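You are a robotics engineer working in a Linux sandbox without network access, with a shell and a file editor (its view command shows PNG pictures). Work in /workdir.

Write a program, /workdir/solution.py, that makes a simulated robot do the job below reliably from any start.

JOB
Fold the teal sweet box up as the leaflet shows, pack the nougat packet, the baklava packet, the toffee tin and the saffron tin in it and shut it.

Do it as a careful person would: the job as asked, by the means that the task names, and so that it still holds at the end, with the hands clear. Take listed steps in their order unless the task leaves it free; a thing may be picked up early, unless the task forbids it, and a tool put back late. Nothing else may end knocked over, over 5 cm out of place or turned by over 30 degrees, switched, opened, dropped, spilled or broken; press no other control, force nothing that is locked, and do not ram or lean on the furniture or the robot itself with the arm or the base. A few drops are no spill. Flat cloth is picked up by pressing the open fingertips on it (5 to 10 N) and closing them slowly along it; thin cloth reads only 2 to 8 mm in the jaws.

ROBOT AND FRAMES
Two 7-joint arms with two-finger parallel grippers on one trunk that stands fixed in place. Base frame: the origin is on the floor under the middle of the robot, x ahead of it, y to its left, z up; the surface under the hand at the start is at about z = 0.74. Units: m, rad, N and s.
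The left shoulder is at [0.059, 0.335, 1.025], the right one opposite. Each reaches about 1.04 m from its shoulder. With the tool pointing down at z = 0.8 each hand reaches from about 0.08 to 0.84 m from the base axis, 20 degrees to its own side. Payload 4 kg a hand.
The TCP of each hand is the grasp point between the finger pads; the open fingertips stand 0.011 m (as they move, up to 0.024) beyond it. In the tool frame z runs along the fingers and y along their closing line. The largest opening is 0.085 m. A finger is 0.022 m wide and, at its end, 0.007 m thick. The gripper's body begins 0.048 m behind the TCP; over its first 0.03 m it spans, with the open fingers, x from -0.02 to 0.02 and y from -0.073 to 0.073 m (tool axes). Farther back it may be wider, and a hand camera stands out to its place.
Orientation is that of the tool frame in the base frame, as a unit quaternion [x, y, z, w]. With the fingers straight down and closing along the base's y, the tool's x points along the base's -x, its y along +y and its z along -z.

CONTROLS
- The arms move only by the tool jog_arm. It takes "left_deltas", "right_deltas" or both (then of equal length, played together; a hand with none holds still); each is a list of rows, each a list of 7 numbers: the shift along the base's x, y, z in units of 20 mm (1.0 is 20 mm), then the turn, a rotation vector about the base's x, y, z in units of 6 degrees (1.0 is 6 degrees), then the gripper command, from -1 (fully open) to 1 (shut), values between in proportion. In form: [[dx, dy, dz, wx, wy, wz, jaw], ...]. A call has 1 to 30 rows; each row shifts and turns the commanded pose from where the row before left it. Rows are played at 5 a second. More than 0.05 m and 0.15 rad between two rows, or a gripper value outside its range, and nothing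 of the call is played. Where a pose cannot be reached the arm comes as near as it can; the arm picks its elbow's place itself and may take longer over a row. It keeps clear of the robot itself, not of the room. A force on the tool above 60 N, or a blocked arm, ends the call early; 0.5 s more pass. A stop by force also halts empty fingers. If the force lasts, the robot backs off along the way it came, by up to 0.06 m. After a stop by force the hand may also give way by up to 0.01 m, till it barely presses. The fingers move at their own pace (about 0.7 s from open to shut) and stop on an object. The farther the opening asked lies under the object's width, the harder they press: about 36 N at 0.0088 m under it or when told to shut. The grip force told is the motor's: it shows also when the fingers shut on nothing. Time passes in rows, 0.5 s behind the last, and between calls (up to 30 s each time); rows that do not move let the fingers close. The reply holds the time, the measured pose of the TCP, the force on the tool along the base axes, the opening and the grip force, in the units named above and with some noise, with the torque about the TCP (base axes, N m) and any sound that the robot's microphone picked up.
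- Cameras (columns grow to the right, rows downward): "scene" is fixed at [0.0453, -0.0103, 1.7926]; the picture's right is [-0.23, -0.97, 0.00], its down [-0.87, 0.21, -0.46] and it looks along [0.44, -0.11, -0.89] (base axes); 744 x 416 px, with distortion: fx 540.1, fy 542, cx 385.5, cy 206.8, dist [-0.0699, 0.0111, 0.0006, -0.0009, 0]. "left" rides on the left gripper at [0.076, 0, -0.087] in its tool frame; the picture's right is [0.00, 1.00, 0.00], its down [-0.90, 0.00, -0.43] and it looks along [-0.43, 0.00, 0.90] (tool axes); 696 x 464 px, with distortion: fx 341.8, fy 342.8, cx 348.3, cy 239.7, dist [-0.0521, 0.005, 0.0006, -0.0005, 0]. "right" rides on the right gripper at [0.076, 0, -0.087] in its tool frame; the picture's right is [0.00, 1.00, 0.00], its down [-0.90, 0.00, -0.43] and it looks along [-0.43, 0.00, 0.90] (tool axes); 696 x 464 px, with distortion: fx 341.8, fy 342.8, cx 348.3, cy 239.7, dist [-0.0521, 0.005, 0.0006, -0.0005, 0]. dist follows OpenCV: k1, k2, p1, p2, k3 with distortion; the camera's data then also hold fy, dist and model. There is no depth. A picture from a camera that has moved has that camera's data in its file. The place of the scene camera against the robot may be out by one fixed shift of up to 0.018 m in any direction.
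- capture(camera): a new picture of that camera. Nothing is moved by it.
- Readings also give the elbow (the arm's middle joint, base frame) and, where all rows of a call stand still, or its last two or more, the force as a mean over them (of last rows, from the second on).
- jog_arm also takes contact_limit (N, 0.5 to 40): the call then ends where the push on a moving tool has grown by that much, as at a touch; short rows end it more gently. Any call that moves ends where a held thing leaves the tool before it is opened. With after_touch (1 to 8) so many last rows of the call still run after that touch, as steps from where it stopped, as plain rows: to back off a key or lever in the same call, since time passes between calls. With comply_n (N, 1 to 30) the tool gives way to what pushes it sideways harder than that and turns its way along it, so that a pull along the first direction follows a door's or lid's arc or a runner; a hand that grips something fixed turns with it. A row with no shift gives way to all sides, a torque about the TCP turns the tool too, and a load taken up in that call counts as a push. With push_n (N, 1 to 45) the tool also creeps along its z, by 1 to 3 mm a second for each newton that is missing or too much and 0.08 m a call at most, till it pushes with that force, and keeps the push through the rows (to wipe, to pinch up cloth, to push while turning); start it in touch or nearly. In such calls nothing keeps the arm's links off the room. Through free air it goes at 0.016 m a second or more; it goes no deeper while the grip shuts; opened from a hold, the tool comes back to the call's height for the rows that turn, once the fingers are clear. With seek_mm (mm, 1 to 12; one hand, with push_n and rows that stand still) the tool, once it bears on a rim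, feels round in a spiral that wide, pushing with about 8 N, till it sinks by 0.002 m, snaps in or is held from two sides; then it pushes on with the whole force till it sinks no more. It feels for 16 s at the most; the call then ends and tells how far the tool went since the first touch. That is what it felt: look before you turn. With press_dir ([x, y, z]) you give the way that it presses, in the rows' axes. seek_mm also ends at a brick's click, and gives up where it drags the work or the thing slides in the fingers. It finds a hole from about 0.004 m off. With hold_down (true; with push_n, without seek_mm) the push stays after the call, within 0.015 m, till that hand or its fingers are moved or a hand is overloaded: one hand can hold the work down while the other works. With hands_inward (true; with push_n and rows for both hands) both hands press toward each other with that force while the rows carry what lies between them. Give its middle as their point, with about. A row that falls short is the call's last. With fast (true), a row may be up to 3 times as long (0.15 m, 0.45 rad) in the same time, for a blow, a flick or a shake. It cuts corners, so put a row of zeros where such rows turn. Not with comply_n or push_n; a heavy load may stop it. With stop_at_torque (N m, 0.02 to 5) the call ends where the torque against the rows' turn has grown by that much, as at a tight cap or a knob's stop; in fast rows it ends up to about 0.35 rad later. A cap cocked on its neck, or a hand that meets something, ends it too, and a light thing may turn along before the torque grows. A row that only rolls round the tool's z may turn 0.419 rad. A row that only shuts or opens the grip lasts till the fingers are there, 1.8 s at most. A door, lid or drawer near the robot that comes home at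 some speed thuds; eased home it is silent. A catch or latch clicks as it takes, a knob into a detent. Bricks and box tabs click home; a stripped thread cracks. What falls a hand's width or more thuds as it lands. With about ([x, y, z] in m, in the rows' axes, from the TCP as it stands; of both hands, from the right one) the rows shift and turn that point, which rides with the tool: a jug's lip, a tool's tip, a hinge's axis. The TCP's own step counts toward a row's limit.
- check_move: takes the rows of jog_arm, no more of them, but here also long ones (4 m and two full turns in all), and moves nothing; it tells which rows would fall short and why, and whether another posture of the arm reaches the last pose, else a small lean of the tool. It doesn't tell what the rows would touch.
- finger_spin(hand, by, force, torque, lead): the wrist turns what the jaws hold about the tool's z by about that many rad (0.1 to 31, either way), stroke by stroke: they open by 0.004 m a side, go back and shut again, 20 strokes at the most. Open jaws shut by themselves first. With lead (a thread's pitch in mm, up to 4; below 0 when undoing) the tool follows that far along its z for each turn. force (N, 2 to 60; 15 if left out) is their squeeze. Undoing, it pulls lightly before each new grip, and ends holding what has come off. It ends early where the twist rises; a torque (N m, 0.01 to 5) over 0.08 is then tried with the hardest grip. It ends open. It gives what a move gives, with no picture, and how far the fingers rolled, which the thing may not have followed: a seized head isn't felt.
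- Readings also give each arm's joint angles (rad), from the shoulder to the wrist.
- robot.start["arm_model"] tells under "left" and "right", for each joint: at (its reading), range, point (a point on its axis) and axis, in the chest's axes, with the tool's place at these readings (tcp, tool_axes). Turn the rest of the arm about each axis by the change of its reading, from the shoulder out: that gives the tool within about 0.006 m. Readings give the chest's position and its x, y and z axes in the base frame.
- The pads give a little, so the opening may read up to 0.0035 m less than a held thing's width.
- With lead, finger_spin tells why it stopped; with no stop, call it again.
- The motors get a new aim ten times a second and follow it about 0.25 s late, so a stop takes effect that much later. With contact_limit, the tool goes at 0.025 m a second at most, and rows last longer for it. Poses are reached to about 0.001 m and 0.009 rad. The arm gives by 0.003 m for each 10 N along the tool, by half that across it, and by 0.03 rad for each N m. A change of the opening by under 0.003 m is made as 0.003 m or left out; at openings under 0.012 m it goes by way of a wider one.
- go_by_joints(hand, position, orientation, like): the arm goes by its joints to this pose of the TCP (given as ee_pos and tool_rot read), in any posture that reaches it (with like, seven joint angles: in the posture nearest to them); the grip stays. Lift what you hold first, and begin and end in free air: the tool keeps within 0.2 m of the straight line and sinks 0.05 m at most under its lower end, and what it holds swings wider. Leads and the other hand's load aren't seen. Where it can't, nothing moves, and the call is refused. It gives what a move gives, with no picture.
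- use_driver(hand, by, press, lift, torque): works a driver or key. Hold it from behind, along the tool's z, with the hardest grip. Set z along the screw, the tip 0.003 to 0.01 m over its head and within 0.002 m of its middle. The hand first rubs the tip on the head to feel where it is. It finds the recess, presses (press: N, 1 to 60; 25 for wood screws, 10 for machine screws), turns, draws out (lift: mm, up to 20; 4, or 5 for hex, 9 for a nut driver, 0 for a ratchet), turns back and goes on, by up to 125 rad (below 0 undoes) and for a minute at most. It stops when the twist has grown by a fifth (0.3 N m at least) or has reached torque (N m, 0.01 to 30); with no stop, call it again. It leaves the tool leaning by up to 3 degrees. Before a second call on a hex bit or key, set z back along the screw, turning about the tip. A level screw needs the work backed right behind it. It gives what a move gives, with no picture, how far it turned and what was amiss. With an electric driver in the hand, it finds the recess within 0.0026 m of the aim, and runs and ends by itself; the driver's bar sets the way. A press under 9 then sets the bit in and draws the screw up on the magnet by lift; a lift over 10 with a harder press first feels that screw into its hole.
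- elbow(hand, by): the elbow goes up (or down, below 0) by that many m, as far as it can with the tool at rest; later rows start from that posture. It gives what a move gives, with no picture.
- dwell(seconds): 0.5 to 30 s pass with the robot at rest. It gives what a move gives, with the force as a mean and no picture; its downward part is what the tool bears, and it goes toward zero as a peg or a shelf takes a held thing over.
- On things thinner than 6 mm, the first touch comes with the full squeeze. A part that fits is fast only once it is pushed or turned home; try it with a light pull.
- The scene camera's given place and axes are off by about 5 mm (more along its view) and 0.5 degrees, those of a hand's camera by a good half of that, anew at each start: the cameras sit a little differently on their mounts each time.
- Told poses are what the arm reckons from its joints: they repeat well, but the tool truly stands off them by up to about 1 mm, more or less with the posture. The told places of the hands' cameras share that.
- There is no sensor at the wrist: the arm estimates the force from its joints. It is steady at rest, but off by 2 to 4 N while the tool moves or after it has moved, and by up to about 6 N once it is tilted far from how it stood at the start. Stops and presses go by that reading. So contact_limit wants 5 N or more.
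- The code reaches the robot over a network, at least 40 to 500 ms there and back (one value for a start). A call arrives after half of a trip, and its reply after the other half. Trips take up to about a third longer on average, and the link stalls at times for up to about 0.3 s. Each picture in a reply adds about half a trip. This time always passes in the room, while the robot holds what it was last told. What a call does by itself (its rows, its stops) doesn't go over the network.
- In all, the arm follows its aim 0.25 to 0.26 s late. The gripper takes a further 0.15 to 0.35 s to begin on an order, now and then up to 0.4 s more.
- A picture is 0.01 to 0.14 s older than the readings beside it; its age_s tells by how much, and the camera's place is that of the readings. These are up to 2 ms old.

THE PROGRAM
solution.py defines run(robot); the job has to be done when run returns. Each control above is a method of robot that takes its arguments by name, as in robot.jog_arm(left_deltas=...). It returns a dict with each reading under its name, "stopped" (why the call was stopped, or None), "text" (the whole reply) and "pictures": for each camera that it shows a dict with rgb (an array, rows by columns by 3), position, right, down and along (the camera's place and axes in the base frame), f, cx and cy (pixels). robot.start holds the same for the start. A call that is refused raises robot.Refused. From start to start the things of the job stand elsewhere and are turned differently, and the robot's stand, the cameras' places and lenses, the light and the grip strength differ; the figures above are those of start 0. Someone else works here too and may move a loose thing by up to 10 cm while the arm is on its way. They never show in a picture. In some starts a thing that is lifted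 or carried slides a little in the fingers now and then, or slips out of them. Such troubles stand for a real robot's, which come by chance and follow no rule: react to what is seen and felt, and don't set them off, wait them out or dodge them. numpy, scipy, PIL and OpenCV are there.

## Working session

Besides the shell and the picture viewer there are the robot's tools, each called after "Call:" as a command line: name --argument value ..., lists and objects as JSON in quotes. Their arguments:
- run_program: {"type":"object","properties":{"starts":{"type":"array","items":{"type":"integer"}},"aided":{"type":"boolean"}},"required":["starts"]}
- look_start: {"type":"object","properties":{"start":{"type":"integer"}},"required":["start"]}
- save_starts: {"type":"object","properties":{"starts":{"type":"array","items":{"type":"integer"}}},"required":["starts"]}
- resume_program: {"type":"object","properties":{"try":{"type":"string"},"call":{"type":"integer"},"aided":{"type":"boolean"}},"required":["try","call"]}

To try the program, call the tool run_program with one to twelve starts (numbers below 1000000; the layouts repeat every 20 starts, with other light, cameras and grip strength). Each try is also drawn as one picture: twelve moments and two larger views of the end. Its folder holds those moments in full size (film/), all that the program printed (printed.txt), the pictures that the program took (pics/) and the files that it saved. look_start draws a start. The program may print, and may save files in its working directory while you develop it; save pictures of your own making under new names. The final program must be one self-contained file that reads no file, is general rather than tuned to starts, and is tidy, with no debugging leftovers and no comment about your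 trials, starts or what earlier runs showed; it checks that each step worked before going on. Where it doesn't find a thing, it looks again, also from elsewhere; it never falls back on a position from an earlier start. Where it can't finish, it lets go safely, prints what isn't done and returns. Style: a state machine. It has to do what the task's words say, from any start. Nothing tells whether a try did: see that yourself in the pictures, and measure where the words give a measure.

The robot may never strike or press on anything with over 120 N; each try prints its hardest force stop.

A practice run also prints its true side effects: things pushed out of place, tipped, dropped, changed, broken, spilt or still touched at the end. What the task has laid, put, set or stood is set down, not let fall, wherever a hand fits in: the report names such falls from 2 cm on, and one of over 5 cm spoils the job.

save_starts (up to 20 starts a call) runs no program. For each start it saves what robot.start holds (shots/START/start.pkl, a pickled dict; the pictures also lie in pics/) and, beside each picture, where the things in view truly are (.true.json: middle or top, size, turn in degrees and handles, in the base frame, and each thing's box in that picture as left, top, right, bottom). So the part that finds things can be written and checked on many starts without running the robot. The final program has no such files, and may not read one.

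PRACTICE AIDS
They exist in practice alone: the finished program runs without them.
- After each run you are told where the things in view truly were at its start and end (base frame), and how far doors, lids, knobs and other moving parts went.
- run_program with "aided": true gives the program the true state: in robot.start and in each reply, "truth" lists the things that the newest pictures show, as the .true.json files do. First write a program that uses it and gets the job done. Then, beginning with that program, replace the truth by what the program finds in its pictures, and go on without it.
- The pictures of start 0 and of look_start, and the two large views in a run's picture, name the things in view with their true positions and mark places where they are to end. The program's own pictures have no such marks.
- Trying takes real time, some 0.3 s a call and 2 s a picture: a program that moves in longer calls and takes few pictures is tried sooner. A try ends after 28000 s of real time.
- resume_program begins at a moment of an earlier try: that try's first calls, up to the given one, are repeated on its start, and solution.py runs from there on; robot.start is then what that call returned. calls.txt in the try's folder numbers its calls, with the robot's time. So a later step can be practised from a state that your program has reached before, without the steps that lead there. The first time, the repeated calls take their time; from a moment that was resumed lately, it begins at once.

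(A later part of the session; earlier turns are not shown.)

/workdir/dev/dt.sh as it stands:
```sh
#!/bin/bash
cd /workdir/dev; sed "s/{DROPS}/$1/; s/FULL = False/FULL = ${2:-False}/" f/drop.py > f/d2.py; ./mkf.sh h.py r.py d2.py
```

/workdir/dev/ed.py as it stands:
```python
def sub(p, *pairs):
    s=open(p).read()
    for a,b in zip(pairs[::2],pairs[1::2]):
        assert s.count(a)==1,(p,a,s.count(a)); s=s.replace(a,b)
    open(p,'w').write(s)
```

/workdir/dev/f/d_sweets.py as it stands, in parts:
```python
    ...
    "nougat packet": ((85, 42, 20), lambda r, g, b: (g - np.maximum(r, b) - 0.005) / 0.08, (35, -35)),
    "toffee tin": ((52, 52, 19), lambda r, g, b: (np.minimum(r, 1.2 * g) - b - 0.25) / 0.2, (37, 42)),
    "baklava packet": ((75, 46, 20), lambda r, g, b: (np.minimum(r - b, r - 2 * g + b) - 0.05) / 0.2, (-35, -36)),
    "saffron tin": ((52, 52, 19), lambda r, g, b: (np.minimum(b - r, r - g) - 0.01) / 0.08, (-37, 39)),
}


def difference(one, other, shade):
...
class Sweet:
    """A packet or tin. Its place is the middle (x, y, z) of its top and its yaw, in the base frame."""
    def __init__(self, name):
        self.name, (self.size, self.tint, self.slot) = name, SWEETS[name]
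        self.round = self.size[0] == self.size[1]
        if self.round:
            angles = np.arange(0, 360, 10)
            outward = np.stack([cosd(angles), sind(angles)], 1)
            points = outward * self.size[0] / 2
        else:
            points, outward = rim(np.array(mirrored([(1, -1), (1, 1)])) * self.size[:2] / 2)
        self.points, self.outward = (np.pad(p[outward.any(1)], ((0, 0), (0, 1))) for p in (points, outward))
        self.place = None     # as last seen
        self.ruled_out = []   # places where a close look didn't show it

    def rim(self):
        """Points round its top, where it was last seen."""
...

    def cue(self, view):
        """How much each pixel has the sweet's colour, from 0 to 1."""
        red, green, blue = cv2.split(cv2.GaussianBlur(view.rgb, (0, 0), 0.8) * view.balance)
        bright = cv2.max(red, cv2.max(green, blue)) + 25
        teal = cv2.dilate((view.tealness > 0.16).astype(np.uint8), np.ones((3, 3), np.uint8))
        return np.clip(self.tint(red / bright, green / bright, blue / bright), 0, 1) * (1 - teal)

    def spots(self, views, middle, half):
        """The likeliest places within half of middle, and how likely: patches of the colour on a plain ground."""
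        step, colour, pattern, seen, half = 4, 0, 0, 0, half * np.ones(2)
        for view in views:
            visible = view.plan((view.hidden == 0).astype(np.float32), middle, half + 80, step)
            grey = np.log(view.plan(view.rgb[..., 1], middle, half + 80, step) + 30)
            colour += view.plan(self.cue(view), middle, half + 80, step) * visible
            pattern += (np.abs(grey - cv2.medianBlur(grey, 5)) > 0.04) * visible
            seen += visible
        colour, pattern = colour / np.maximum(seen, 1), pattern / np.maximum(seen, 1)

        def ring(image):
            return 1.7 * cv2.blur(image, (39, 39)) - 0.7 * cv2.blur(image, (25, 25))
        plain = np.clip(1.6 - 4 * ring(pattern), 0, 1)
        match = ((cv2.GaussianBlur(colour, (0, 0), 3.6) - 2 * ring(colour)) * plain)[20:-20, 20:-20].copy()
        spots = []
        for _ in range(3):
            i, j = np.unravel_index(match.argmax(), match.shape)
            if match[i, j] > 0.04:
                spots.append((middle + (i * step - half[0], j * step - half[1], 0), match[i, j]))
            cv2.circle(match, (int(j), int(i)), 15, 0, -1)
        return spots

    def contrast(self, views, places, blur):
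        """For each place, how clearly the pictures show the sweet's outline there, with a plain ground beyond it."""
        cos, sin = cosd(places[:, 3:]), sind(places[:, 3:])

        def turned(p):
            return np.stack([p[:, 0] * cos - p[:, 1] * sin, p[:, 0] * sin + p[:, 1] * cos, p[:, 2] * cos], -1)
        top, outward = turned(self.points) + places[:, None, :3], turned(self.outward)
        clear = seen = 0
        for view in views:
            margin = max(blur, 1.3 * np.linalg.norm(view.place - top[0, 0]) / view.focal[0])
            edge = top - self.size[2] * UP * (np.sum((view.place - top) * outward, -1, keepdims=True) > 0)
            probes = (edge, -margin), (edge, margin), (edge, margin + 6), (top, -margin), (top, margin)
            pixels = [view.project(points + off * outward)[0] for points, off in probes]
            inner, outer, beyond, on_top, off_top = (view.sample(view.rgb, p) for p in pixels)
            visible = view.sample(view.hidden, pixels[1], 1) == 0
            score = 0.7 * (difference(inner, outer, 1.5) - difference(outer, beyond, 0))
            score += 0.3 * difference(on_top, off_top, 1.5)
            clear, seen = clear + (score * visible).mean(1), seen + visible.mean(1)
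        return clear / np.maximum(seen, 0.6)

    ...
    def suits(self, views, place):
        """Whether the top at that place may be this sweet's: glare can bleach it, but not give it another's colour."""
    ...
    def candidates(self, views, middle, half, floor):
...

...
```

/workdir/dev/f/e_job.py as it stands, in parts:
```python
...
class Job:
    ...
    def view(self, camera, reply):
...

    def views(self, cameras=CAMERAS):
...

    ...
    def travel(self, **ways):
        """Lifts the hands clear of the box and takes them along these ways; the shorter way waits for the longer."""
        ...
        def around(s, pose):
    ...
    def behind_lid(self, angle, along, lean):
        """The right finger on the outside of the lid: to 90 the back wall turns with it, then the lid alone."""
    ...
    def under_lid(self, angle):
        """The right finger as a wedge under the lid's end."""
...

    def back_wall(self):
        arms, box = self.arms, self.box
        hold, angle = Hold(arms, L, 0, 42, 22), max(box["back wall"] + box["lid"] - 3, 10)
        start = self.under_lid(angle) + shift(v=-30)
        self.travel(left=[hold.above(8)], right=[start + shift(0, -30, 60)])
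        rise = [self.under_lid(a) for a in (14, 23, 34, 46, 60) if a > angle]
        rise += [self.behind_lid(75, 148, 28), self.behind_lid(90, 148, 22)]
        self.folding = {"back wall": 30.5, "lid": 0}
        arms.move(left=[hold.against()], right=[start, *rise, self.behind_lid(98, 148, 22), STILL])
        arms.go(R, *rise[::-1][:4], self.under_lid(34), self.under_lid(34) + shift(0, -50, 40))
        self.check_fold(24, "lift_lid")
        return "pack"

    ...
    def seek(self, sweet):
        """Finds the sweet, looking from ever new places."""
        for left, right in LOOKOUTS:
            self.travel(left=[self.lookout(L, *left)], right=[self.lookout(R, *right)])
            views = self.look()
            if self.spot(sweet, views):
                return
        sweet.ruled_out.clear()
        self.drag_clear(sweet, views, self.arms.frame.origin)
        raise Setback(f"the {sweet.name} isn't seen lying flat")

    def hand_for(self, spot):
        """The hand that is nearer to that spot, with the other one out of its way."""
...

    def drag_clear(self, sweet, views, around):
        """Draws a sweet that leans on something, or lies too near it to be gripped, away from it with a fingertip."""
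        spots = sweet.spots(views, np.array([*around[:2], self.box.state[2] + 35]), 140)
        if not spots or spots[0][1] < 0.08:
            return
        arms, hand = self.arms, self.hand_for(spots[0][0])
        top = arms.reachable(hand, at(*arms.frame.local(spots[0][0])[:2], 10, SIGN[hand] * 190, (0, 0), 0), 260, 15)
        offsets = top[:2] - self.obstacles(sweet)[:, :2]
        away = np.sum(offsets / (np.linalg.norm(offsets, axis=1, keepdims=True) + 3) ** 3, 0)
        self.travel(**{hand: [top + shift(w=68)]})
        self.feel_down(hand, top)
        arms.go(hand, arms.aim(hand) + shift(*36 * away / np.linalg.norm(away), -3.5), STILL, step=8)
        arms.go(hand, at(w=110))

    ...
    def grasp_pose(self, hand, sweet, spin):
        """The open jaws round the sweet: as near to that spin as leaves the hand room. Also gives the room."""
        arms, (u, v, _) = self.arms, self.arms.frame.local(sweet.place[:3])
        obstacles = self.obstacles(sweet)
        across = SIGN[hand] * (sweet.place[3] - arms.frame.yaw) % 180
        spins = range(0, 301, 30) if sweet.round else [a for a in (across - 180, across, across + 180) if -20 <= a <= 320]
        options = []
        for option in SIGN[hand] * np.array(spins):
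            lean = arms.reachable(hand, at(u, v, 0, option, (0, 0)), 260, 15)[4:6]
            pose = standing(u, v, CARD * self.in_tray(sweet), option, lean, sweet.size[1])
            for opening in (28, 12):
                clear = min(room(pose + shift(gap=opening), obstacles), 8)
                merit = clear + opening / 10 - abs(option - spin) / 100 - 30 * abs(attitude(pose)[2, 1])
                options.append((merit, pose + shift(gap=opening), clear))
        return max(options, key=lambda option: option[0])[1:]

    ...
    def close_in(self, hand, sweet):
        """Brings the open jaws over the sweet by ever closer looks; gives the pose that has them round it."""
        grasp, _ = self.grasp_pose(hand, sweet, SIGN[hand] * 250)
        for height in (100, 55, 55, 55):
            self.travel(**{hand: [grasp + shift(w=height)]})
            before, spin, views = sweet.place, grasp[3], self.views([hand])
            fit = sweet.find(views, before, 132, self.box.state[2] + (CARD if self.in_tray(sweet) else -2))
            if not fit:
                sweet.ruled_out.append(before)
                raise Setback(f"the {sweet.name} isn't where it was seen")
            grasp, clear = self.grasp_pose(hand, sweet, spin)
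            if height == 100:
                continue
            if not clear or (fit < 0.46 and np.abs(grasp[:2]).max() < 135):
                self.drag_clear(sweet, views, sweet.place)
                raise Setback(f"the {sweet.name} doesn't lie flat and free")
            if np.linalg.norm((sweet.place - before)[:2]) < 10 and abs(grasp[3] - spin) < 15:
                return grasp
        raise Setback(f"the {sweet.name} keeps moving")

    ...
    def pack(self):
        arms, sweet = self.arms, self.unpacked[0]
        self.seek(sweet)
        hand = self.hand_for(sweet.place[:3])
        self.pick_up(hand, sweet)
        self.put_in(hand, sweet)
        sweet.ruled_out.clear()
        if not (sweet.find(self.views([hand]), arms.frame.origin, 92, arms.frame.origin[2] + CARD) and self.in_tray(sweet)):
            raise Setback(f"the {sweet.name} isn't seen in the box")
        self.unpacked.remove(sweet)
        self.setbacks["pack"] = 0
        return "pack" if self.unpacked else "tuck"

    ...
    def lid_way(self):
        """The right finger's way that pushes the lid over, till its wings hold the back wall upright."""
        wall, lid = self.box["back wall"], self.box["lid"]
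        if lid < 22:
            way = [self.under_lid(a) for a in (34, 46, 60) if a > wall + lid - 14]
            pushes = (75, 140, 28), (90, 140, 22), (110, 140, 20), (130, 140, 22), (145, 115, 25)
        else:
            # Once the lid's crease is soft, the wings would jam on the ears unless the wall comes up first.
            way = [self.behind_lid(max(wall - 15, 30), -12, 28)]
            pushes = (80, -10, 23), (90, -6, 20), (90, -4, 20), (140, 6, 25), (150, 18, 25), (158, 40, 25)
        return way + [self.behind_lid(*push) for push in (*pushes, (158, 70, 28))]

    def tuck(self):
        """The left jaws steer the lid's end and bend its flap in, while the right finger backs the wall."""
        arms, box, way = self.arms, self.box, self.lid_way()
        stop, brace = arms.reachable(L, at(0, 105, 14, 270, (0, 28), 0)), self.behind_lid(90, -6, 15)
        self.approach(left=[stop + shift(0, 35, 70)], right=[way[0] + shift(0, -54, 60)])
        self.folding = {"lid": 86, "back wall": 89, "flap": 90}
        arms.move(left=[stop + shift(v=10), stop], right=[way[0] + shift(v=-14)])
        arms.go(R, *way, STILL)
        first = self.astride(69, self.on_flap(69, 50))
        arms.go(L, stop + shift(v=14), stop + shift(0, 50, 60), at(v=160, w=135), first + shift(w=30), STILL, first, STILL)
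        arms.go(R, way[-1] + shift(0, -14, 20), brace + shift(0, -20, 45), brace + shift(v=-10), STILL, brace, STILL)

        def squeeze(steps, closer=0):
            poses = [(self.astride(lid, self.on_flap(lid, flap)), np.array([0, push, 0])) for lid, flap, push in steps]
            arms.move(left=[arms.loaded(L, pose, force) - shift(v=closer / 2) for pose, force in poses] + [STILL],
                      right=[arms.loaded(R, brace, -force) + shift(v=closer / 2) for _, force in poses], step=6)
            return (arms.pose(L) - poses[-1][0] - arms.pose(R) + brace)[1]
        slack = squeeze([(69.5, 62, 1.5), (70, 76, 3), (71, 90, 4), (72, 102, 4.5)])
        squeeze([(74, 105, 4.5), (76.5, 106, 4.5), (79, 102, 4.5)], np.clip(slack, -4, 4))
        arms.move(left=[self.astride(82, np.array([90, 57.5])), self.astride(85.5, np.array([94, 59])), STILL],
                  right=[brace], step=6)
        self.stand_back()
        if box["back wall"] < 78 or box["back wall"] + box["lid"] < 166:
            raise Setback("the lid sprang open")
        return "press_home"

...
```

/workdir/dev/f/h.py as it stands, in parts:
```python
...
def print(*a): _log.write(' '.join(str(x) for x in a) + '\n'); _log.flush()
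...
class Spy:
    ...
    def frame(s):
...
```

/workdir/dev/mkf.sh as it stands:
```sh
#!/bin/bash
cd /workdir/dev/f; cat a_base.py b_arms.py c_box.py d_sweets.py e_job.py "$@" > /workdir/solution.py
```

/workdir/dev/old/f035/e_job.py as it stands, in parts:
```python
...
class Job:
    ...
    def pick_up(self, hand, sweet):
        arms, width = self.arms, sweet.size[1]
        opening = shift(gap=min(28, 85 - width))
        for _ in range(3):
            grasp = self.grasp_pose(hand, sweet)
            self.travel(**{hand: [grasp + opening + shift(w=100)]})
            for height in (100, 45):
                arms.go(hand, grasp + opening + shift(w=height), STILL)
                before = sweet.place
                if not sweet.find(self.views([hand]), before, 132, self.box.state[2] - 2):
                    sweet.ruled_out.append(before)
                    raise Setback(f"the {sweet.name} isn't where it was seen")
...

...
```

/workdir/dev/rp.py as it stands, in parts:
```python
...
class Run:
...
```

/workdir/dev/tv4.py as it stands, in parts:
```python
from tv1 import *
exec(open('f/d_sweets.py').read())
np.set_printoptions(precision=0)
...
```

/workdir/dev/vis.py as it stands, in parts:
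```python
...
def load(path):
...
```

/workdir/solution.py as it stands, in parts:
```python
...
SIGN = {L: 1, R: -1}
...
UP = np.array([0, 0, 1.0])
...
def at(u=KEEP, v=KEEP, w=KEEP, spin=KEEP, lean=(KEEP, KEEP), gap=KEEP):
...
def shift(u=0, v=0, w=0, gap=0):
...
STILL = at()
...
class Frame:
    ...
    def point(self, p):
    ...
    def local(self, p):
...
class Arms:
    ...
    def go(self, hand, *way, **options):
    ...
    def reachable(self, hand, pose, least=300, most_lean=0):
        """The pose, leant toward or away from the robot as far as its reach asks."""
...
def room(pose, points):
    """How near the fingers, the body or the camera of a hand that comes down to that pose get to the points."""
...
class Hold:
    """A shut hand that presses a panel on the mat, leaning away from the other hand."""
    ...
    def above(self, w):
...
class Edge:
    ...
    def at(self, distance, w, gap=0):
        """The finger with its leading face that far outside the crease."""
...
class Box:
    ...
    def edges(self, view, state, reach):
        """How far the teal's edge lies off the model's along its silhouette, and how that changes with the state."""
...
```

```bash
cd /workdir/dev
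python3 - <<'E'
from ed import sub
sub('f/d_sweets.py', '''        self.ruled_out = []   # places where a close look didn't show it
''', '''        self.ruled_out = []   # places where a close look didn't show it
        self.lost = False     # no lookout has shown it, so it may have turned over
''', '''        return np.clip(self.tint(red / bright, green / bright, blue / bright), 0, 1) * (1 - teal)
''', '''        cue = self.tint(red / bright, green / bright, blue / bright)
        if self.lost and self.name == WHITE_BACKED:
            pale = cv2.min(red, cv2.min(green, blue))
            cue = np.maximum(cue, 2 * (pale / (cv2.medianBlur(view.rgb[..., 1].astype(np.uint8), 151) + 1.0) - 1.05))
        return (np.clip(cue, 0, 1) * (1 - teal)).astype(np.float32)
''', '''(-37, 39)),
}
''', '''(-37, 39)),
}
WHITE_BACKED = "nougat packet"   # the others have their colour on all sides
''')
sub('f/e_job.py', '''        sweet.ruled_out.clear()
        self.drag_clear(sweet, views, self.arms.frame.origin)
''', '''        self.drag_clear(sweet, views, self.arms.frame.origin)
        sweet.ruled_out, sweet.lost = [], True
''')
E
cat > tl.py <<'E'
from rp import *
import time
for d in sys.argv[1:]:
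    r=Run(d); k=0
    for e in r.ev:
        if e[0]!='find': continue
        _,n,cams,name,mid,half,floor,state,bal,t=e
        if not t or name[:3]!='nou': continue
        k+=1
        if k>7: break
        wide=np.size(half)>1
        vs=r.views(n,cams if wide else cams[:1],state,bal); tp=np.array(t['centre'])*1000
        s=Sweet(name); s.lost=True; t0=time.time()
        print(d[-7:],n,'W' if wide else 'c',t.get('tilt'),[(int(np.linalg.norm(p[:2]-tp[:2])),round(float(f),2),round(float(m),2),bool(s.suits(vs,p))) for p,f,m in s.candidates(vs,mid,half,floor)],round(time.time()-t0,1))
E
head -20 rp.py; ./mkf.sh; python3 tl.py /workdir/runs/041_start60 /workdir/runs/037_start6[3456] /workdir/runs/036_start42
```

```text
"""Replay of a run's looks: rp.load(dir) -> (captures by harness call number, events)."""
import pickle, json, glob, os, numpy as np, cv2, time, sys
for f in ('a_base','c_box','d_sweets'): exec(open(f'/workdir/dev/f/{f}.py').read())
from mont import mont
np.set_printoptions(suppress=True, linewidth=200, precision=1)
class Run:
    def __init__(s, d):
        s.d = d = '/workdir/runs/' + d; s.ev = []; s.cap = {}
        pics = sorted(p for p in glob.glob(d + '/pics/*.png') if not os.path.basename(p).startswith('000'))
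        if not glob.glob(d + '/pics/000*') and pics: pics = [p for p in pics if os.path.basename(p)[:3] != os.path.basename(pics[0])[:3]]
        with open(d + '/looks.pkl', 'rb') as f:
            while True:
                try: e = pickle.load(f)
                except EOFError: break
                if e[0] == 'capture':
                    p = pics[len(s.cap)]; assert e[2] in p; s.cap[e[1]] = (p, e[2], e[3])
                elif e[1]: s.ev.append(e)
    def img(s, n): return cv2.imread(s.cap[n][0])
    def view(s, n, state=None, balances={}):
        p, cam, r = s.cap[n]; pic = json.load(open(p[:-4] + '.json')); pic['rgb'] = cv2.imread(p)[..., ::-1]Traceback (most recent call last):
  File "/workdir/dev/tl.py", line 4, in <module>
    r=Run(d); k=0
  File "/workdir/dev/rp.py", line 11, in __init__
    with open(d + '/looks.pkl', 'rb') as f:
         ~~~~^^^^^^^^^^^^^^^^^^^^^^^^
FileNotFoundError: [Errno 2] No such file or directory: '/workdir/runs//workdir/runs/041_start60/looks.pkl'
```

```bash
cd /workdir/dev; python3 tl.py 041_start60 037_start63 037_start64 037_start65 036_start42
```

```text
start60 4 W 0 [(0, 0.6, 0.51, True), (265, 0.2, 0.27, True), (481, 0.3, 0.27, True)] 1.6
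start60 6 c 0 [(0, 0.67, 0.62, True), (50, 0.39, 0.05, True)] 0.4
start60 8 c 0 [(0, 0.64, 0.48, True), (35, 0.48, 0.18, True)] 0.4
start60 22 W 180 [(0, 0.61, 0.84, True), (261, 0.2, 0.29, True), (219, 0.38, 0.26, True)] 1.3
start60 26 W 180 [(0, 0.64, 0.84, True), (655, 0.19, 0.34, True), (250, 0.16, 0.2, True)] 1.2
start60 30 W 180 [(1, 0.58, 0.84, True), (240, 0.3, 0.28, True), (388, 0.36, 0.28, True)] 1.2
start60 34 W 180 [(1, 0.66, 0.84, True), (240, 0.28, 0.23, True), (168, 0.14, 0.19, True)] 1.2
start63 49 W 3 [(720, 0.41, 0.48, True), (348, 0.24, 0.44, True), (671, 0.32, 0.35, True)] 1.4
start63 146 W 3 [(801, 0.22, 0.75, True), (635, 0.35, 0.6, True), (279, 0.26, 0.43, True)] 1.2
start63 178 W 3 [(0, 0.53, 0.38, True), (727, 0.35, 0.37, True), (525, 0.2, 0.33, True)] 1.2
start63 180 c 3 [(1, 0.54, 0.38, True), (27, 0.34, 0.04, True)] 0.3
start63 182 c 3 [(18, 0.46, 0.39, True), (22, 0.36, 0.07, True)] 0.3
start63 193 c 0 [(1, 0.69, 0.7, True)] 0.2
start64 49 W 4 [(746, 0.37, 0.35, True), (1, 0.45, 0.33, True), (590, 0.37, 0.31, True)] 1.3
start64 144 W 4 [(1, 0.56, 0.48, True), (855, 0.14, 0.39, True), (159, 0.38, 0.35, True)] 1.3
start64 176 W 4 [(2, 0.54, 0.5, True), (123, 0.32, 0.28, True), (382, 0.3, 0.28, True)] 1.4
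start64 178 c 4 [(1, 0.61, 0.58, True), (100, 0.14, 0.26, True), (192, 0.22, 0.05, True)] 0.5
start64 180 c 4 [(2, 0.61, 0.45, True), (55, 0.37, 0.09, True), (158, 0.18, 0.05, True)] 0.4
start64 191 c 0 [(0, 0.65, 0.72, True)] 0.2
start65 49 W 0 [(84, 0.21, 0.17, True), (4, 0.45, 0.1, True), (224, 0.26, 0.09, True)] 1.4
start65 144 W 0 [(933, 0.12, 0.23, True), (855, 0.08, 0.2, True), (777, 0.16, 0.12, True)] 1.4
start65 176 W 0 [(326, 0.22, 0.36, True), (2, 0.4, 0.33, True), (393, 0.18, 0.25, True)] 1.6
start65 178 c 0 [(1, 0.56, 0.1, True)] 0.2
start65 180 c 0 [(1, 0.55, 0.08, True)] 0.2
start65 191 c 0 [(0, 0.69, 0.73, True)] 0.2
start42 49 W 7 [(501, 0.28, 0.32, True), (371, 0.34, 0.32, True), (581, 0.31, 0.29, True)] 1.4
start42 153 W 7 [(762, 0.2, 0.62, True), (583, 0.4, 0.44, True), (704, 0.25, 0.39, True)] 1.6
start42 185 W 7 [(495, 0.25, 0.38, True), (370, 0.34, 0.31, True), (449, 0.28, 0.31, True)] 1.5
start42 189 W 7 [(690, 0.23, 0.3, True), (840, 0.16, 0.26, True), (615, 0.23, 0.23, True)] 1.6
start42 191 c 7 [(1, 0.42, 0.15, True)] 0.2
start42 193 c 7 [(1, 0.39, 0.2, True)] 0.2
start42 204 c 0 [(24, 0.36, 0.13, True)] 0.2
```

```bash
cd /workdir/dev; python3 - <<'E'
from ed import sub
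sub('f/d_sweets.py', '''        self.lost = False     # no lookout has shown it, so it may have turned over
''', '',
'''    def cue(self, view):
        """How much each pixel has the sweet's colour, from 0 to 1."""''', '''    def cue(self, view, tumbled):
        """How much each pixel has the colour of the sweet's top or, if it has tumbled, of any side, from 0 to 1."""''',
'if self.lost and self.name', 'if tumbled and self.name',
'def spots(self, views, middle, half):', 'def spots(self, views, middle, half, tumbled=False):',
'self.cue(view), middle', 'self.cue(view, tumbled), middle',
'''    def contrast(self''', '''    def tumbled_spot(self, views, middle, half):
        """Where the sweet likeliest is within half of middle, whichever side is up, or None."""
        spots = self.spots(views, middle, half, True)
        return spots[0][0] if spots and spots[0][1] > 0.08 else None

    def contrast(self''')
sub('f/e_job.py', '''        self.drag_clear(sweet, views, self.arms.frame.origin)
        sweet.ruled_out, sweet.lost = [], True
''', '''        sweet.ruled_out.clear()
        spot = sweet.tumbled_spot(views, self.arms.frame.point([0, 0, 28]), (140, 260))
        if spot is not None:
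            sweet.place = np.array([*spot, 0])
            if self.spot(sweet, views):
                return
            self.drag_clear(sweet, spot)
''', '''    def drag_clear(self, sweet, views, around):''', '''    def drag_clear(self, sweet, spot):''',
'''        spots = sweet.spots(views, np.array([*around[:2], self.box.state[2] + 35]), 140)
        if not spots or spots[0][1] < 0.08:
            return
        arms, hand = self.arms, self.hand_for(spots[0][0])
        top = arms.reachable(hand, at(*arms.frame.local(spots[0][0])[:2], 10, SIGN[hand] * 190, (0, 0), 0), 260, 15)
''', '''        arms, hand = self.arms, self.hand_for(spot)
        top = arms.reachable(hand, at(*arms.frame.local(spot)[:2], 10, SIGN[hand] * 190, (0, 0), 0), 260, 15)
''', '''                self.drag_clear(sweet, views, sweet.place)
''', '''                spot = sweet.tumbled_spot(views, sweet.place[:3] + 12 * UP, 40)
                self.drag_clear(sweet, sweet.place[:3] if spot is None else spot)
''')
E
./dt.sh '{"nou":[(20,100,79,270)],"tof":[(30,0,75,270)],"bak":[(-150,-170,110,-270)],"saf":[(-100,-160,110,-270),(-90,30,80,-270)]}' True; python3 -m py_compile /workdir/solution.py
```

```text
(no output)
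```

Call:
resume_program --try "037_start60" --call 174 --aided true

```text
start 60: the program ran to its end; ended at 581 s after 217 calls; force stops 0; side effects: gift baklava was dropped, not set down; baklava packet was let fall 11 cm into its place; picture: runs/042_start60/film.png
truly, at the start (base frame, m): teal sweet box middle [0.493, -0.027, 0.745], turned 178.0 degrees; nougat packet middle [0.588, 0.276, 0.754], turned -2.0 degrees; teal sweet box inside top [0.493, -0.029, 0.747], turned 178.0 degrees; baklava packet middle [0.361, -0.489, 0.753], turned -121.0 degrees; toffee tin middle [0.412, 0.365, 0.749], turned 15.0 degrees; saffron tin middle [0.612, -0.437, 0.753], turned -107.0 degrees; teal sweet box inner wall middle [0.498, 0.143, 0.745], turned to 0.0 degrees (shut 90.0, open 0.0); teal sweet box lid middle [0.486, -0.253, 0.745], turned to 0.0 degrees (shut 90.0, open 0.0); teal sweet box wall top middle [0.497, 0.116, 0.745], turned to -0.0 degrees (shut 90.0, open 0.0); teal sweet box lid flap middle [0.482, -0.359, 0.745], turned to 0.0 degrees (shut 90.0, open 0.0); teal sweet box front wall middle [0.496, 0.089, 0.745], turned to -0.0 degrees (shut 90.0, open 0.0); teal sweet box right lid wing middle [0.375, -0.253, 0.745], turned to 0.0 degrees (shut 90.0, open 0.0); teal sweet box left lid wing middle [0.596, -0.26, 0.745], turned to 0.0 degrees (shut 90.0, open 0.0); teal sweet box back wall middle [0.489, -0.143, 0.745], turned to -0.0 degrees (shut 90.0, open 0.0); teal sweet box left front ear middle [0.617, 0.086, 0.745], turned to -0.0 degrees (shut 90.0, open 0.0); teal sweet box right front ear middle [0.376, 0.094, 0.745], turned to -0.0 degrees (shut 90.0, open 0.0)
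truly, at the end (base frame, m): teal sweet box middle [0.493, -0.03, 0.745], turned 178.0 degrees; nougat packet middle [0.527, -0.067, 0.757], turned -92.0 degrees; teal sweet box inside top [0.493, -0.032, 0.747], turned 178.0 degrees; baklava packet middle [0.319, -0.201, 0.754], turned -104.0 degrees; toffee tin middle [0.532, 0.013, 0.756], turned 74.0 degrees; saffron tin middle [0.612, -0.437, 0.753], turned -107.0 degrees; teal sweet box right lid wing middle [0.394, -0.244, 0.807], turned to 87.3 degrees (shut 90.0, open 0.0); teal sweet box right back ear middle [0.421, -0.117, 0.77], turned to 88.9 degrees (shut 90.0, open 0.0); teal sweet box lid middle [0.487, -0.25, 0.788], turned to -1.6 degrees (shut 90.0, open 0.0); teal sweet box lid flap middle [0.485, -0.341, 0.832], turned to 43.8 degrees (shut 90.0, open 0.0); teal sweet box right side middle [0.396, -0.028, 0.77], turned to 89.1 degrees (shut 90.0, open 0.0); teal sweet box back wall middle [0.49, -0.145, 0.754], turned to 19.4 degrees (shut 90.0, open 0.0); grey work mat middle [0.491, -0.087, 0.742], turned -92.0 degrees; teal sweet box wall top middle [0.495, 0.058, 0.794], turned to 88.8 degrees (shut 90.0, open 0.0); teal sweet box left lid wing middle [0.58, -0.25, 0.807], turned to 85.8 degrees (shut 90.0, open 0.0); teal sweet box left back ear middle [0.56, -0.121, 0.77], turned to 88.9 degrees (shut 90.0, open 0.0)
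truly, parts that move: teal sweet box inner wall turns from 90 (shut) to 0 (open) degrees: 0 at the start, 0 to 90.3 on the way, 90.3 at the end; teal sweet box lid turns from 90 (shut) to 0 (open) degrees: 0 at the start, -1.6 to 0 on the way, -1.6 at the end; teal sweet box wall top turns from 90 (shut) to 0 (open) degrees: -0 at the start, -0 to 88.9 on the way, 88.8 at the end; teal sweet box lid flap turns from 90 (shut) to 0 (open) degrees: 0 at the start, 0 to 43.9 on the way, 43.8 at the end; teal sweet box front wall turns from 90 (shut) to 0 (open) degrees: -0 at the start, -0 to 89.4 on the way, 89.4 at the end; teal sweet box right lid wing turns from 90 (shut) to 0 (open) degrees: 0 at the start, 0 to 88.5 on the way, 87.3 at the end; teal sweet box left lid wing turns from 90 (shut) to 0 (open) degrees: 0 at the start, 0 to 85.8 on the way, 85.8 at the end; teal sweet box back wall turns from 90 (shut) to 0 (open) degrees: -0 at the start, -0 to 30.1 on the way, 19.4 at the end
```

```bash
cd /workdir/runs/042_start60; cat log.txt | cut -c1-190 | grep -v -E "HELD|LOOK|back_off|== pack" | sed -n '20,135p'
```

```text
 27 t294 travel l 130,389,250 d0,-1,0 F1,0,0 r 130,-500,249 d0,0,-1 F-1,0,1 
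  FIND 30 nou False e73,117,-90 f0.14 m0.15 true 20,185,10 y-92.0 t180
 31 t299 travel l 0,20,250 d0,0,0 F0,0,1 r -150,-300,250 d0,0,0 F1,1,-1 
  FIND 34 nou False e218,-446,81 f0.37 m0.05 e65,109,-90 f0.26 m0.15 true 19,185,10 y-92.0 t180
  FIND 34 nou True e218,-446,81 f0.37 m0.05 *e0,0,0 f0.66 m0.15 true 19,185,10 y-92.0 t180
 35 t304 travel r 49,-440,250 d-1,0,0 F0,1,-1 Ffe=90
 36 t308 travel l 20,185,101 d1,0,1 F1,0,0 g70.5/0 
  FIND 37 nou True *e0,-2,0 f0.68 m0.15 true 19,185,10 y-92.0 t180
 38 t310 travel l 18,182,55 d0,0,0 F1,0,1 g70.5/0 
  FIND 39 nou True *e1,-2,0 f0.68 m0.15 true 19,185,10 y-92.0 t180
 40 t311 pick_up l 20,183,31 d0,0,1 F1,1,1 g70.5/0 
 41 t313 feel_down l 20,183,0 d0,0,0 F0,1,2 g70.5/0 
 42 t315 pick_up l 20,183,1 d1,0,0 F0,1,1 g41.1/7 
 43 t316 pick_up l 20,184,31 d0,1,0 F0,0,0 g41.1/7 
 44 t319 travel l 36,-35,76 d1,0,0 F0,1,1 g41.1/8 
 47 t320 put_in l 35,-35,69 d0,0,0 F1,1,0 g41.1/8 
 48 t323 feel_down l 35,-35,4 d0,0,2 F1,1,4 g41.1/8 
 49 t326 let_go l 34,-36,109 d-1,-1,-1 F1,0,1 g50.7/0 
  FIND 50 nou True *e0,1,0 f0.76 m0.15 true 35,-34,13 y-92.0 t180
 51 t330 travel l 49,330,249 d-1,0,-1 F1,1,0 r 49,-440,251 d-1,0,1 F0,0,-1 
  FIND 54 tof True *e0,0,0 f0.55 m0.81 true -92,393,5 y15.0 t0
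 55 t334 travel l -91,393,99 d0,0,0 F2,0,2 g80.3/0 
  FIND 56 tof True *e0,1,0 f0.61 m0.72 e0,0,0 f0.61 m0.15 true -92,393,5 y15.0 t0
 57 t336 travel l -92,394,54 d0,0,0 F1,0,1 g80.3/0 
  FIND 58 tof True *e0,0,0 f0.63 m0.75 e0,0,0 f0.63 m0.15 true -92,393,5 y15.0 t0
 59 t338 pick_up l -92,392,29 d0,0,0 F1,1,0 g80.3/0 
 60 t340 feel_down l -92,393,-1 d0,0,1 F0,0,2 g80.3/0 
 61 t343 pick_up l -92,393,-1 d0,0,1 F1,0,2 g52.0/16 
 62 t344 pick_up l -91,393,29 d0,0,1 F1,0,-2 g52.0/16 
   STOP stopped in row 10 (left hand): the held thing left the tool; the commanded pose is now the measured one
 63 t346 travel l -12,137,80 d0,0,0 F2,0,0 g48.1/0 
Setback in packing the sweets: stopped in row 10 (left hand): the held thing left the tool; the commanded pose is now the measured one
 68 t353 travel l 50,330,250 d0,0,0 F1,0,0 r 51,-440,250 d1,0,0 F1,0,0 
  FIND 71 tof True *e0,1,0 f0.55 m0.82 e-61,190,0 f0.06 m0.15 true -34,210,9 y44.0 t0
 72 t357 travel l -35,211,98 d0,0,0 F1,0,1 g80.1/0 
  FIND 73 tof True *e0,0,0 f0.64 m0.59 e0,0,0 f0.64 m0.15 true -34,210,9 y44.0 t0
 74 t358 travel l -34,210,53 d0,0,0 F0,0,2 g80.1/0 
  FIND 75 tof True *e1,0,0 f0.69 m0.72 e0,-1,0 f0.69 m0.15 true -34,210,9 y44.0 t0
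 76 t360 pick_up l -33,211,29 d0,0,0 F0,0,1 g80.1/0 
 77 t362 feel_down l -33,211,-1 d1,0,0 F0,1,2 g80.1/0 
 78 t364 pick_up l -33,211,-1 d1,0,0 F0,1,2 g51.2/17 
 79 t365 pick_up l -33,211,29 d0,0,0 F1,0,0 g51.2/18 
 80 t367 travel l 37,42,74 d0,0,0 F2,1,2 g51.2/17 
 83 t369 put_in l 37,45,69 d0,0,0 F1,1,1 g51.2/18 
 84 t372 feel_down l 37,45,2 d0,0,1 F1,-1,3 g51.2/17 
 85 t375 let_go l 37,46,110 d0,1,0 F0,1,0 g60.3/0 
  FIND 86 tof True e-10,4,0 f0.22 m0.06 *e0,-1,0 f0.65 m0.15 true 38,45,12 y74.0 t0
 87 t379 travel l 50,330,250 d0,0,0 F-1,0,1 r 50,-440,250 d0,0,0 F0,1,-1 
  FIND 90 bak True *e-1,0,0 f0.60 m0.92 true -117,-462,9 y-121.0 t4
 91 t385 travel r -117,-461,100 d0,1,1 F0,1,0 g74.9/0 
  FIND 92 bak True *e0,0,-1 f0.63 m0.70 e-1,0,-1 f0.62 m0.15 true -117,-462,9 y-121.0 t4
 93 t387 travel r -117,-463,54 d0,0,-1 F-1,1,0 g74.9/0 
  FIND 94 bak True *e-1,-1,-1 f0.65 m0.73 e0,0,0 f0.66 m0.15 true -117,-462,9 y-121.0 t4
 95 t388 pick_up r -118,-463,29 d0,1,0 F-1,-2,0 g74.9/0 
 96 t390 feel_down r -119,-463,0 d-1,0,0 F-2,1,-1 g74.9/0 
 97 t392 pick_up r -119,-464,0 d-1,0,1 F-1,1,-1 g46.0/10 
 98 t393 pick_up r -118,-463,30 d0,0,0 F0,0,-1 g46.0/10 
 99 t397 put_in r -152,-171,110 d0,-1,0 F1,1,-1 g46.0/10 
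 100 t399 travel r -149,-170,110 d1,0,0 F0,1,-2 g46.0/10 
DROP baklava packet -150 -170 110
   NOTE heard: thud
 101 t401 put_in r -149,-170,110 d0,0,0 F0,1,-1 g56.4/0 
Setback in packing the sweets: dropped on purpose
 106 t408 travel l 50,330,251 d0,0,1 F1,0,2 r 49,-439,250 d-1,1,0 F0,0,0 
  FIND 109 bak True *e-2,0,0 f0.45 m0.24 e27,-301,-77 f0.15 m0.15 true -144,-169,10 y-108.0 t0
 110 t414 travel r -147,-169,100 d-1,0,1 F0,0,-1 g74.4/0 
  FIND 111 bak True *e0,-1,0 f0.58 m0.63 e-12,-32,-2 f0.35 m0.05 e-1,-1,0 f0.63 m0.15 true -144,-169,10 y-108.0 t0
 112 t416 travel r -143,-171,54 d0,0,-1 F-1,0,0 g74.4/0 bw=19 l=-2
  FIND 113 bak True *e-1,-1,0 f0.69 m0.66 e-12,-33,-2 f0.38 m0.04 e-1,-1,0 f0.68 m0.15 true -144,-169,10 y-108.0 t0
 114 t421 travel r -133,-170,78 d0,0,0 F0,-1,0 
   STOP stopped in row 2 (right hand): the force on the tool changed by as much as was asked; the commanded pose now l
 115 t425 feel_down r -133,-170,19 d0,0,0 F-1,-1,6 
 116 t427 drag_clea r -162,-179,18 d5,1,3 F5,2,9 
 117 t428 drag_clea r -167,-181,110 d1,-1,0 F1,0,-1 
Setback in packing the sweets: the baklava packet doesn't lie flat and free
 122 t434 travel l 51,331,250 d1,1,0 F0,0,1 r 50,-441,249 d0,-1,-1 F0,1,0 
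  FIND 125 bak True *e-1,4,2 f0.42 m0.27 e-2,1,0 f0.48 m0.15 true -148,-170,10 y-108.0 t0
 126 t439 travel r -149,-165,100 d0,1,0 F1,-1,0 g74.9/0 
  FIND 127 bak True *e1,-2,-3 f0.49 m0.54 e0,-1,0 f0.66 m0.15 true -148,-170,10 y-108.0 t0
 128 t441 travel r -147,-173,54 d0,-1,0 F1,1,-1 g74.9/0 
  FIND 129 bak True *e2,7,0 f0.56 m0.59 e-23,-18,16 f0.33 m0.05 e0,-1,0 f0.70 m0.15 true -148,-170,10 y-108.0 t0
 130 t446 travel r -138,-170,78 d-1,1,0 F-1,0,-1 
   STOP stopped in row 2 (right hand): the force on the tool changed by as much as was asked; the commanded pose now l
 131 t450 feel_down r -136,-170,19 d0,0,0 F0,0,0 
 132 t451 drag_clea r -171,-181,18 d-1,0,3 F1,-1,11 
 133 t452 drag_clea r -172,-181,110 d-1,-1,0 F-1,0,-1 
Setback in packing the sweets: the baklava packet doesn't lie flat and free
 138 t458 travel l 50,329,250 d0,-1,0 F0,0,1 r 49,-441,249 d-1,-1,-1 F-1,0,-1 
  FIND 141 bak True e16,10,85 f0.33 m0.23 e-20,-12,-84 f0.35 m0.05 *e0,1,-1 f0.48 m0.15 true -160,-174,10 y-107.0 t0
 142 t464 travel r -159,-174,100 d1,0,0 F0,0,0 g74.1/0 
  FIND 143 bak True e3,-1,-1 f0.43 m0.38 e-11,-33,-1 f0.38 m0.05 *e-1,-1,-1 f0.65 m0.15 true -160,-174,10 y-107.0 t0
 144 t467 travel r -161,-175,54 d0,0,-1 F1,-1,1 g74.1/0 
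  FIND 145 bak True *e-1,-1,-1 f0.66 m0.59 e-1,-1,-1 f0.67 m0.15 true -160,-174,10 y-107.0 t0
 146 t471 travel r -153,-175,78 d0,0,0 F2,0,-1 
   STOP stopped in row 2 (right hand): the force on the tool changed by as much as was asked; the commanded pose now l
 147 t475 feel_down r -154,-175,19 d0,0,0 F0,0,2 
 148 t476 drag_clea r -185,-184,18 d3,2,3 F3,3,8 
 149 t478 drag_clea r -188,-186,110 d0,0,0 F1,1,0 
Setback in packing the sweets: the baklava packet doesn't lie flat and free
 154 t484 travel l 50,330,250 d0,0,0 F1,0,1 r 51,-440,249 d1,0,-1 F-1,0,1 
  FIND 157 bak True e1,8,0 f0.37 m0.20 e-12,-28,-2 f0.37 m0.05 *e-1,1,0 f0.54 m0.15 true -161,-174,10 y-108.0 t0
 158 t490 travel r -163,-174,100 d-1,0,1 F0,1,0 g74.9/0 
  FIND 159 bak True *e-1,-1,0 f0.64 m0.41 e-1,-1,0 f0.63 m0.15 true -161,-174,10 y-108.0 t0
 160 t493 travel r -162,-177,55 d0,-1,0 F1,0,0 g74.9/0 
  FIND 161 bak True *e-1,-1,0 f0.68 m0.56 e0,-1,0 f0.68 m0.15 true -161,-174,10 y-108.0 t0
 162 t498 travel r -153,-175,78 d1,0,0 F0,1,0 
   STOP stopped in row 2 (right hand): the force on the tool changed by as much as was asked; the commanded pose now l
 163 t501 feel_down r -154,-175,19 d0,0,0 F1,0,1 
 164 t503 drag_clea r -188,-184,18 d0,2,2 F0,4,8 
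 165 t504 drag_clea r -188,-186,110 d0,0,0 F-2,0,-2 
Setback in packing the sweets: the baklava packet doesn't lie flat and free
 170 t511 travel l 50,330,250 d0,0,0 F0,0,1 r 49,-439,250 d-1,1,0 F0,1,0 
  FIND 173 bak True e0,4,2 f0.42 m0.20 *e-1,1,0 f0.52 m0.15 true -162,-175,10 y-106.0 t0
 174 t516 travel r -163,-175,100 d0,-1,0 F0,0,-1 g74.1/0 
  FIND 175 bak True *e0,-1,0 f0.62 m0.43 e0,-1,0 f0.62 m0.15 true -162,-175,10 y-106.0 t0
 176 t518 travel r -162,-175,54 d1,0,0 F0,0,-1 g74.1/0 
```

View /workdir/runs/042_start60/film.png

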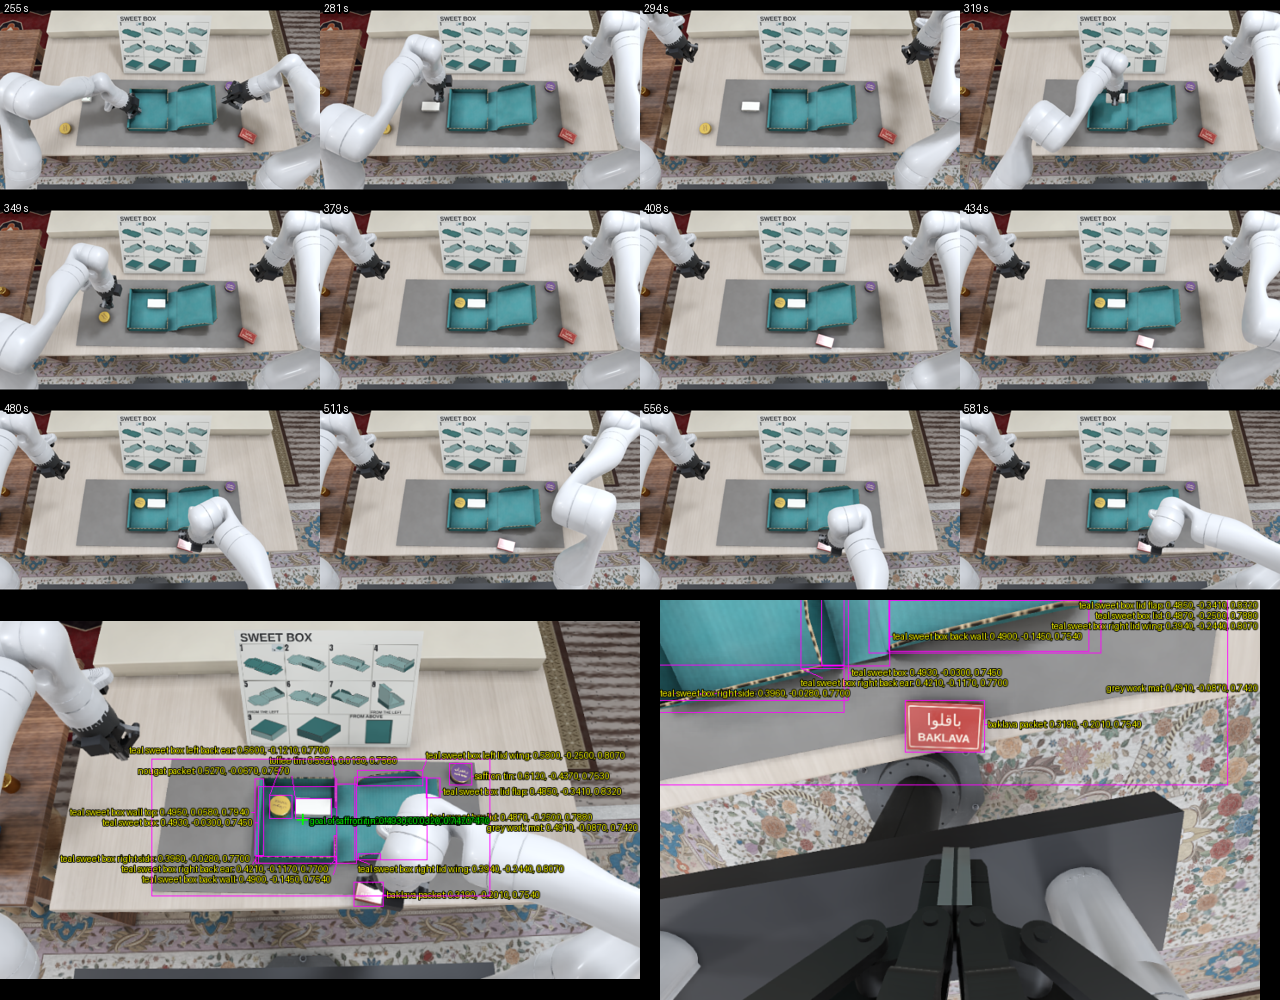

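```bash
cd /workdir/dev; python3 - <<'E'
from ed import sub
sub('f/d_sweets.py', '''    "toffee tin": ((52, 52, 19), lambda r, g, b: (np.minimum(r, 1.2 * g) - b - 0.25) / 0.2, (37, 42)),
''', '', '''    "saffron tin": ((52''', '''    "toffee tin": ((52, 52, 19), lambda r, g, b: (np.minimum(r, 1.2 * g) - b - 0.25) / 0.2, (37, 42)),
    "saffron tin": ((52''')
sub('f/e_job.py',
'"""Draws a sweet that leans on something, or lies too near it to be gripped, away from it with a fingertip."""',
'"""Lays a sweet flat that stands on edge or leans: a fingertip draws its top away from the nearest edges."""',
'''as leaves the hand room. Also gives the room."""''', '''as leaves the hand room."""''',
'''                options.append((merit, pose + shift(gap=opening), clear))
        return max(options, key=lambda option: option[0])[1:]''', '''                options.append((merit, pose + shift(gap=opening)))
        return max(options, key=lambda option: option[0])[1]''',
'grasp, _ = self.grasp_pose', 'grasp = self.grasp_pose',
'grasp, clear = self.grasp_pose', 'grasp = self.grasp_pose',
'if not clear or (fit < 0.46 and np.abs(grasp[:2]).max() < 135):', 'if fit < 0.46 and np.abs(grasp[:2]).max() < 135:',
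"doesn't lie flat and free", "doesn't lie flat",
'''        arms, sweet = self.arms, self.unpacked[0]
''', '''        """Packs one sweet. One that can't be had waits for the next, which may lie in its way."""
        arms, sweet = self.arms, self.unpacked[self.setbacks["pack"] // 4 % len(self.unpacked)]
''',
'''    def back_wall(self):
        arms, box = self.arms, self.box
        hold, angle = Hold(arms, L, 0, 42, 22), max(box["back wall"] + box["lid"] - 3, 10)
        start = self.under_lid(angle) + shift(v=-30)
        self.travel(left=[hold.above(8)], right=[start + shift(0, -30, 60)])
        rise = [self.under_lid(a) for a in (14, 23, 34, 46, 60) if a > angle]
        rise += [self.behind_lid(75, 148, 28), self.behind_lid(90, 148, 22)]
''', '''    def wedge_way(self):
        """The right finger's way in under the lid's end as it stands, and up with it."""
        angle = max(self.box["back wall"] + self.box["lid"] - 3, 10)
        return [self.under_lid(angle) + shift(v=-30)] + [self.under_lid(a) for a in (14, 23, 34, 46, 60) if a > angle]

    def back_wall(self):
        arms, hold = self.arms, Hold(self.arms, L, 0, 42, 22)
        start, *rise = self.wedge_way() + [self.behind_lid(75, 148, 28), self.behind_lid(90, 148, 22)]
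        self.travel(left=[hold.above(8)], right=[start + shift(0, -30, 60)])
''',
'''            way = [self.under_lid(a) for a in (34, 46, 60) if a > wall + lid - 14]
''', '''            way = self.wedge_way()
''',
'''            way = [self.behind_lid(max(wall - 15, 30), -12, 28)]
''', '''            way = [self.behind_lid(max(wall - 15, 30), -12, 28) + shift(v=off) for off in (-14, 0)]
''',
'right=[way[0] + shift(0, -54, 60)])', 'right=[way[0] + shift(0, -35, 60)])',
'right=[way[0] + shift(v=-14)])\n        arms.go(R, *way, STILL)', 'right=[way[0]])\n        arms.go(R, *way[1:], STILL)')
E
sed -i 's/drag_clear/lay_flat/g' f/e_job.py
python3 - <<'E'
import json,glob,numpy as np
for k in range(20):
    T={}
    for p in glob.glob(f'/workdir/shots/{k}/pics/*.true.json')+glob.glob(f'/workdir/shots/{k}/*.true.json'):
        j=json.load(open(p)); j=j if isinstance(j,list) else j.get('things',j)
        for t in j: T[t['name']]=t
    b=np.array(T['teal sweet box']['centre'])[:2]
    print(k,b.round(2),[(n[:3],*((np.array(T[n]['centre'])[:2]-b)*1000).round().astype(int).tolist()) for n in ('nougat packet','baklava packet','toffee tin','saffron tin') if n in T])
E
./mkf.sh h.py; python3 fake2.py 0 3 7 2>&1 | grep -iE "setback|not done|shut|Trace|Error"
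./dt.sh '{"bak":[(-150,-170,110,-270)],"tof":[(30,0,75,270)],"saf":[(-152,-240,110,-270),(20,-190,160,-270)]}' True; python3 -m py_compile /workdir/solution.py
```

```text
0 [ 0.49 -0.03] [('nou', 95, 303), ('bak', -132, -462), ('tof', -81, 392), ('saf', 119, -410)]
1 [ 0.61 -0.05] [('nou', 51, 350), ('bak', -53, -414), ('tof', -167, 224), ('saf', 126, -358)]
2 [0.51 0.05] [('nou', 112, 346), ('bak', -126, -397), ('tof', -131, 282), ('saf', 136, -420)]
3 [0.46 0.03] [('nou', 67, 368), ('bak', -103, -436), ('tof', -33, 235), ('saf', 99, -440)]
4 [0.45 0.04] [('nou', -65, 348), ('bak', 44, -478), ('tof', 56, 350), ('saf', -46, -405)]
5 [0.65 0.13] [('nou', -45, 416), ('bak', -39, -506), ('tof', 82, 302), ('saf', 9, -411)]
6 [0.46 0.14] [('nou', -13, 384), ('bak', 132, -367), ('tof', -156, 209), ('saf', -166, -397)]
7 [0.66 0.04] [('nou', -92, 347), ('bak', -170, -427), ('tof', 68, 236), ('saf', -85, -434)]
8 [ 0.56 -0.03] [('nou', -107, 406), ('bak', 116, -458), ('tof', 111, 298), ('saf', 12, -462)]
9 [0.49 0.19] [('nou', -60, 284), ('bak', -103, -441), ('tof', 115, 287), ('saf', 92, -530)]
10 [0.59 0.06] [('nou', 138, 228), ('bak', -136, -413), ('tof', -52, 344), ('saf', 133, -372)]
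11 [0.56 0.02] [('nou', -171, 221), ('bak', -164, -362), ('tof', 70, 341), ('saf', 18, -472)]
12 [ 0.6  -0.02] [('nou', 72, 258), ('bak', -162, -441), ('tof', 82, 345), ('saf', 123, -385)]
13 [0.63 0.13] [('nou', -113, 271), ('bak', -136, -380), ('tof', 48, 304), ('saf', -23, -426)]
14 [0.6  0.05] [('nou', -129, 344), ('bak', 39, -442), ('tof', -108, 232), ('saf', 123, -423)]
15 [0.53 0.1 ] [('nou', -121, 265), ('bak', -42, -464), ('tof', 29, 437), ('saf', 125, -420)]
16 [0.59 0.  ] [('nou', -97, 307), ('bak', -132, -433), ('tof', 3, 263), ('saf', 15, -464)]
17 [ 0.5 -0. ] [('nou', 70, 363), ('bak', 104, -429), ('tof', -62, 310), ('saf', -104, -460)]
18 [0.51 0.13] [('nou', -28, 345), ('bak', -158, -437), ('tof', -91, 238), ('saf', 114, -512)]
19 [ 0.56 -0.01] [('nou', -150, 206), ('bak', 99, -479), ('tof', -120, 338), ('saf', -77, -519)]
The box is folded, packed and shut.
The box is folded, packed and shut.
The box is folded, packed and shut.
```

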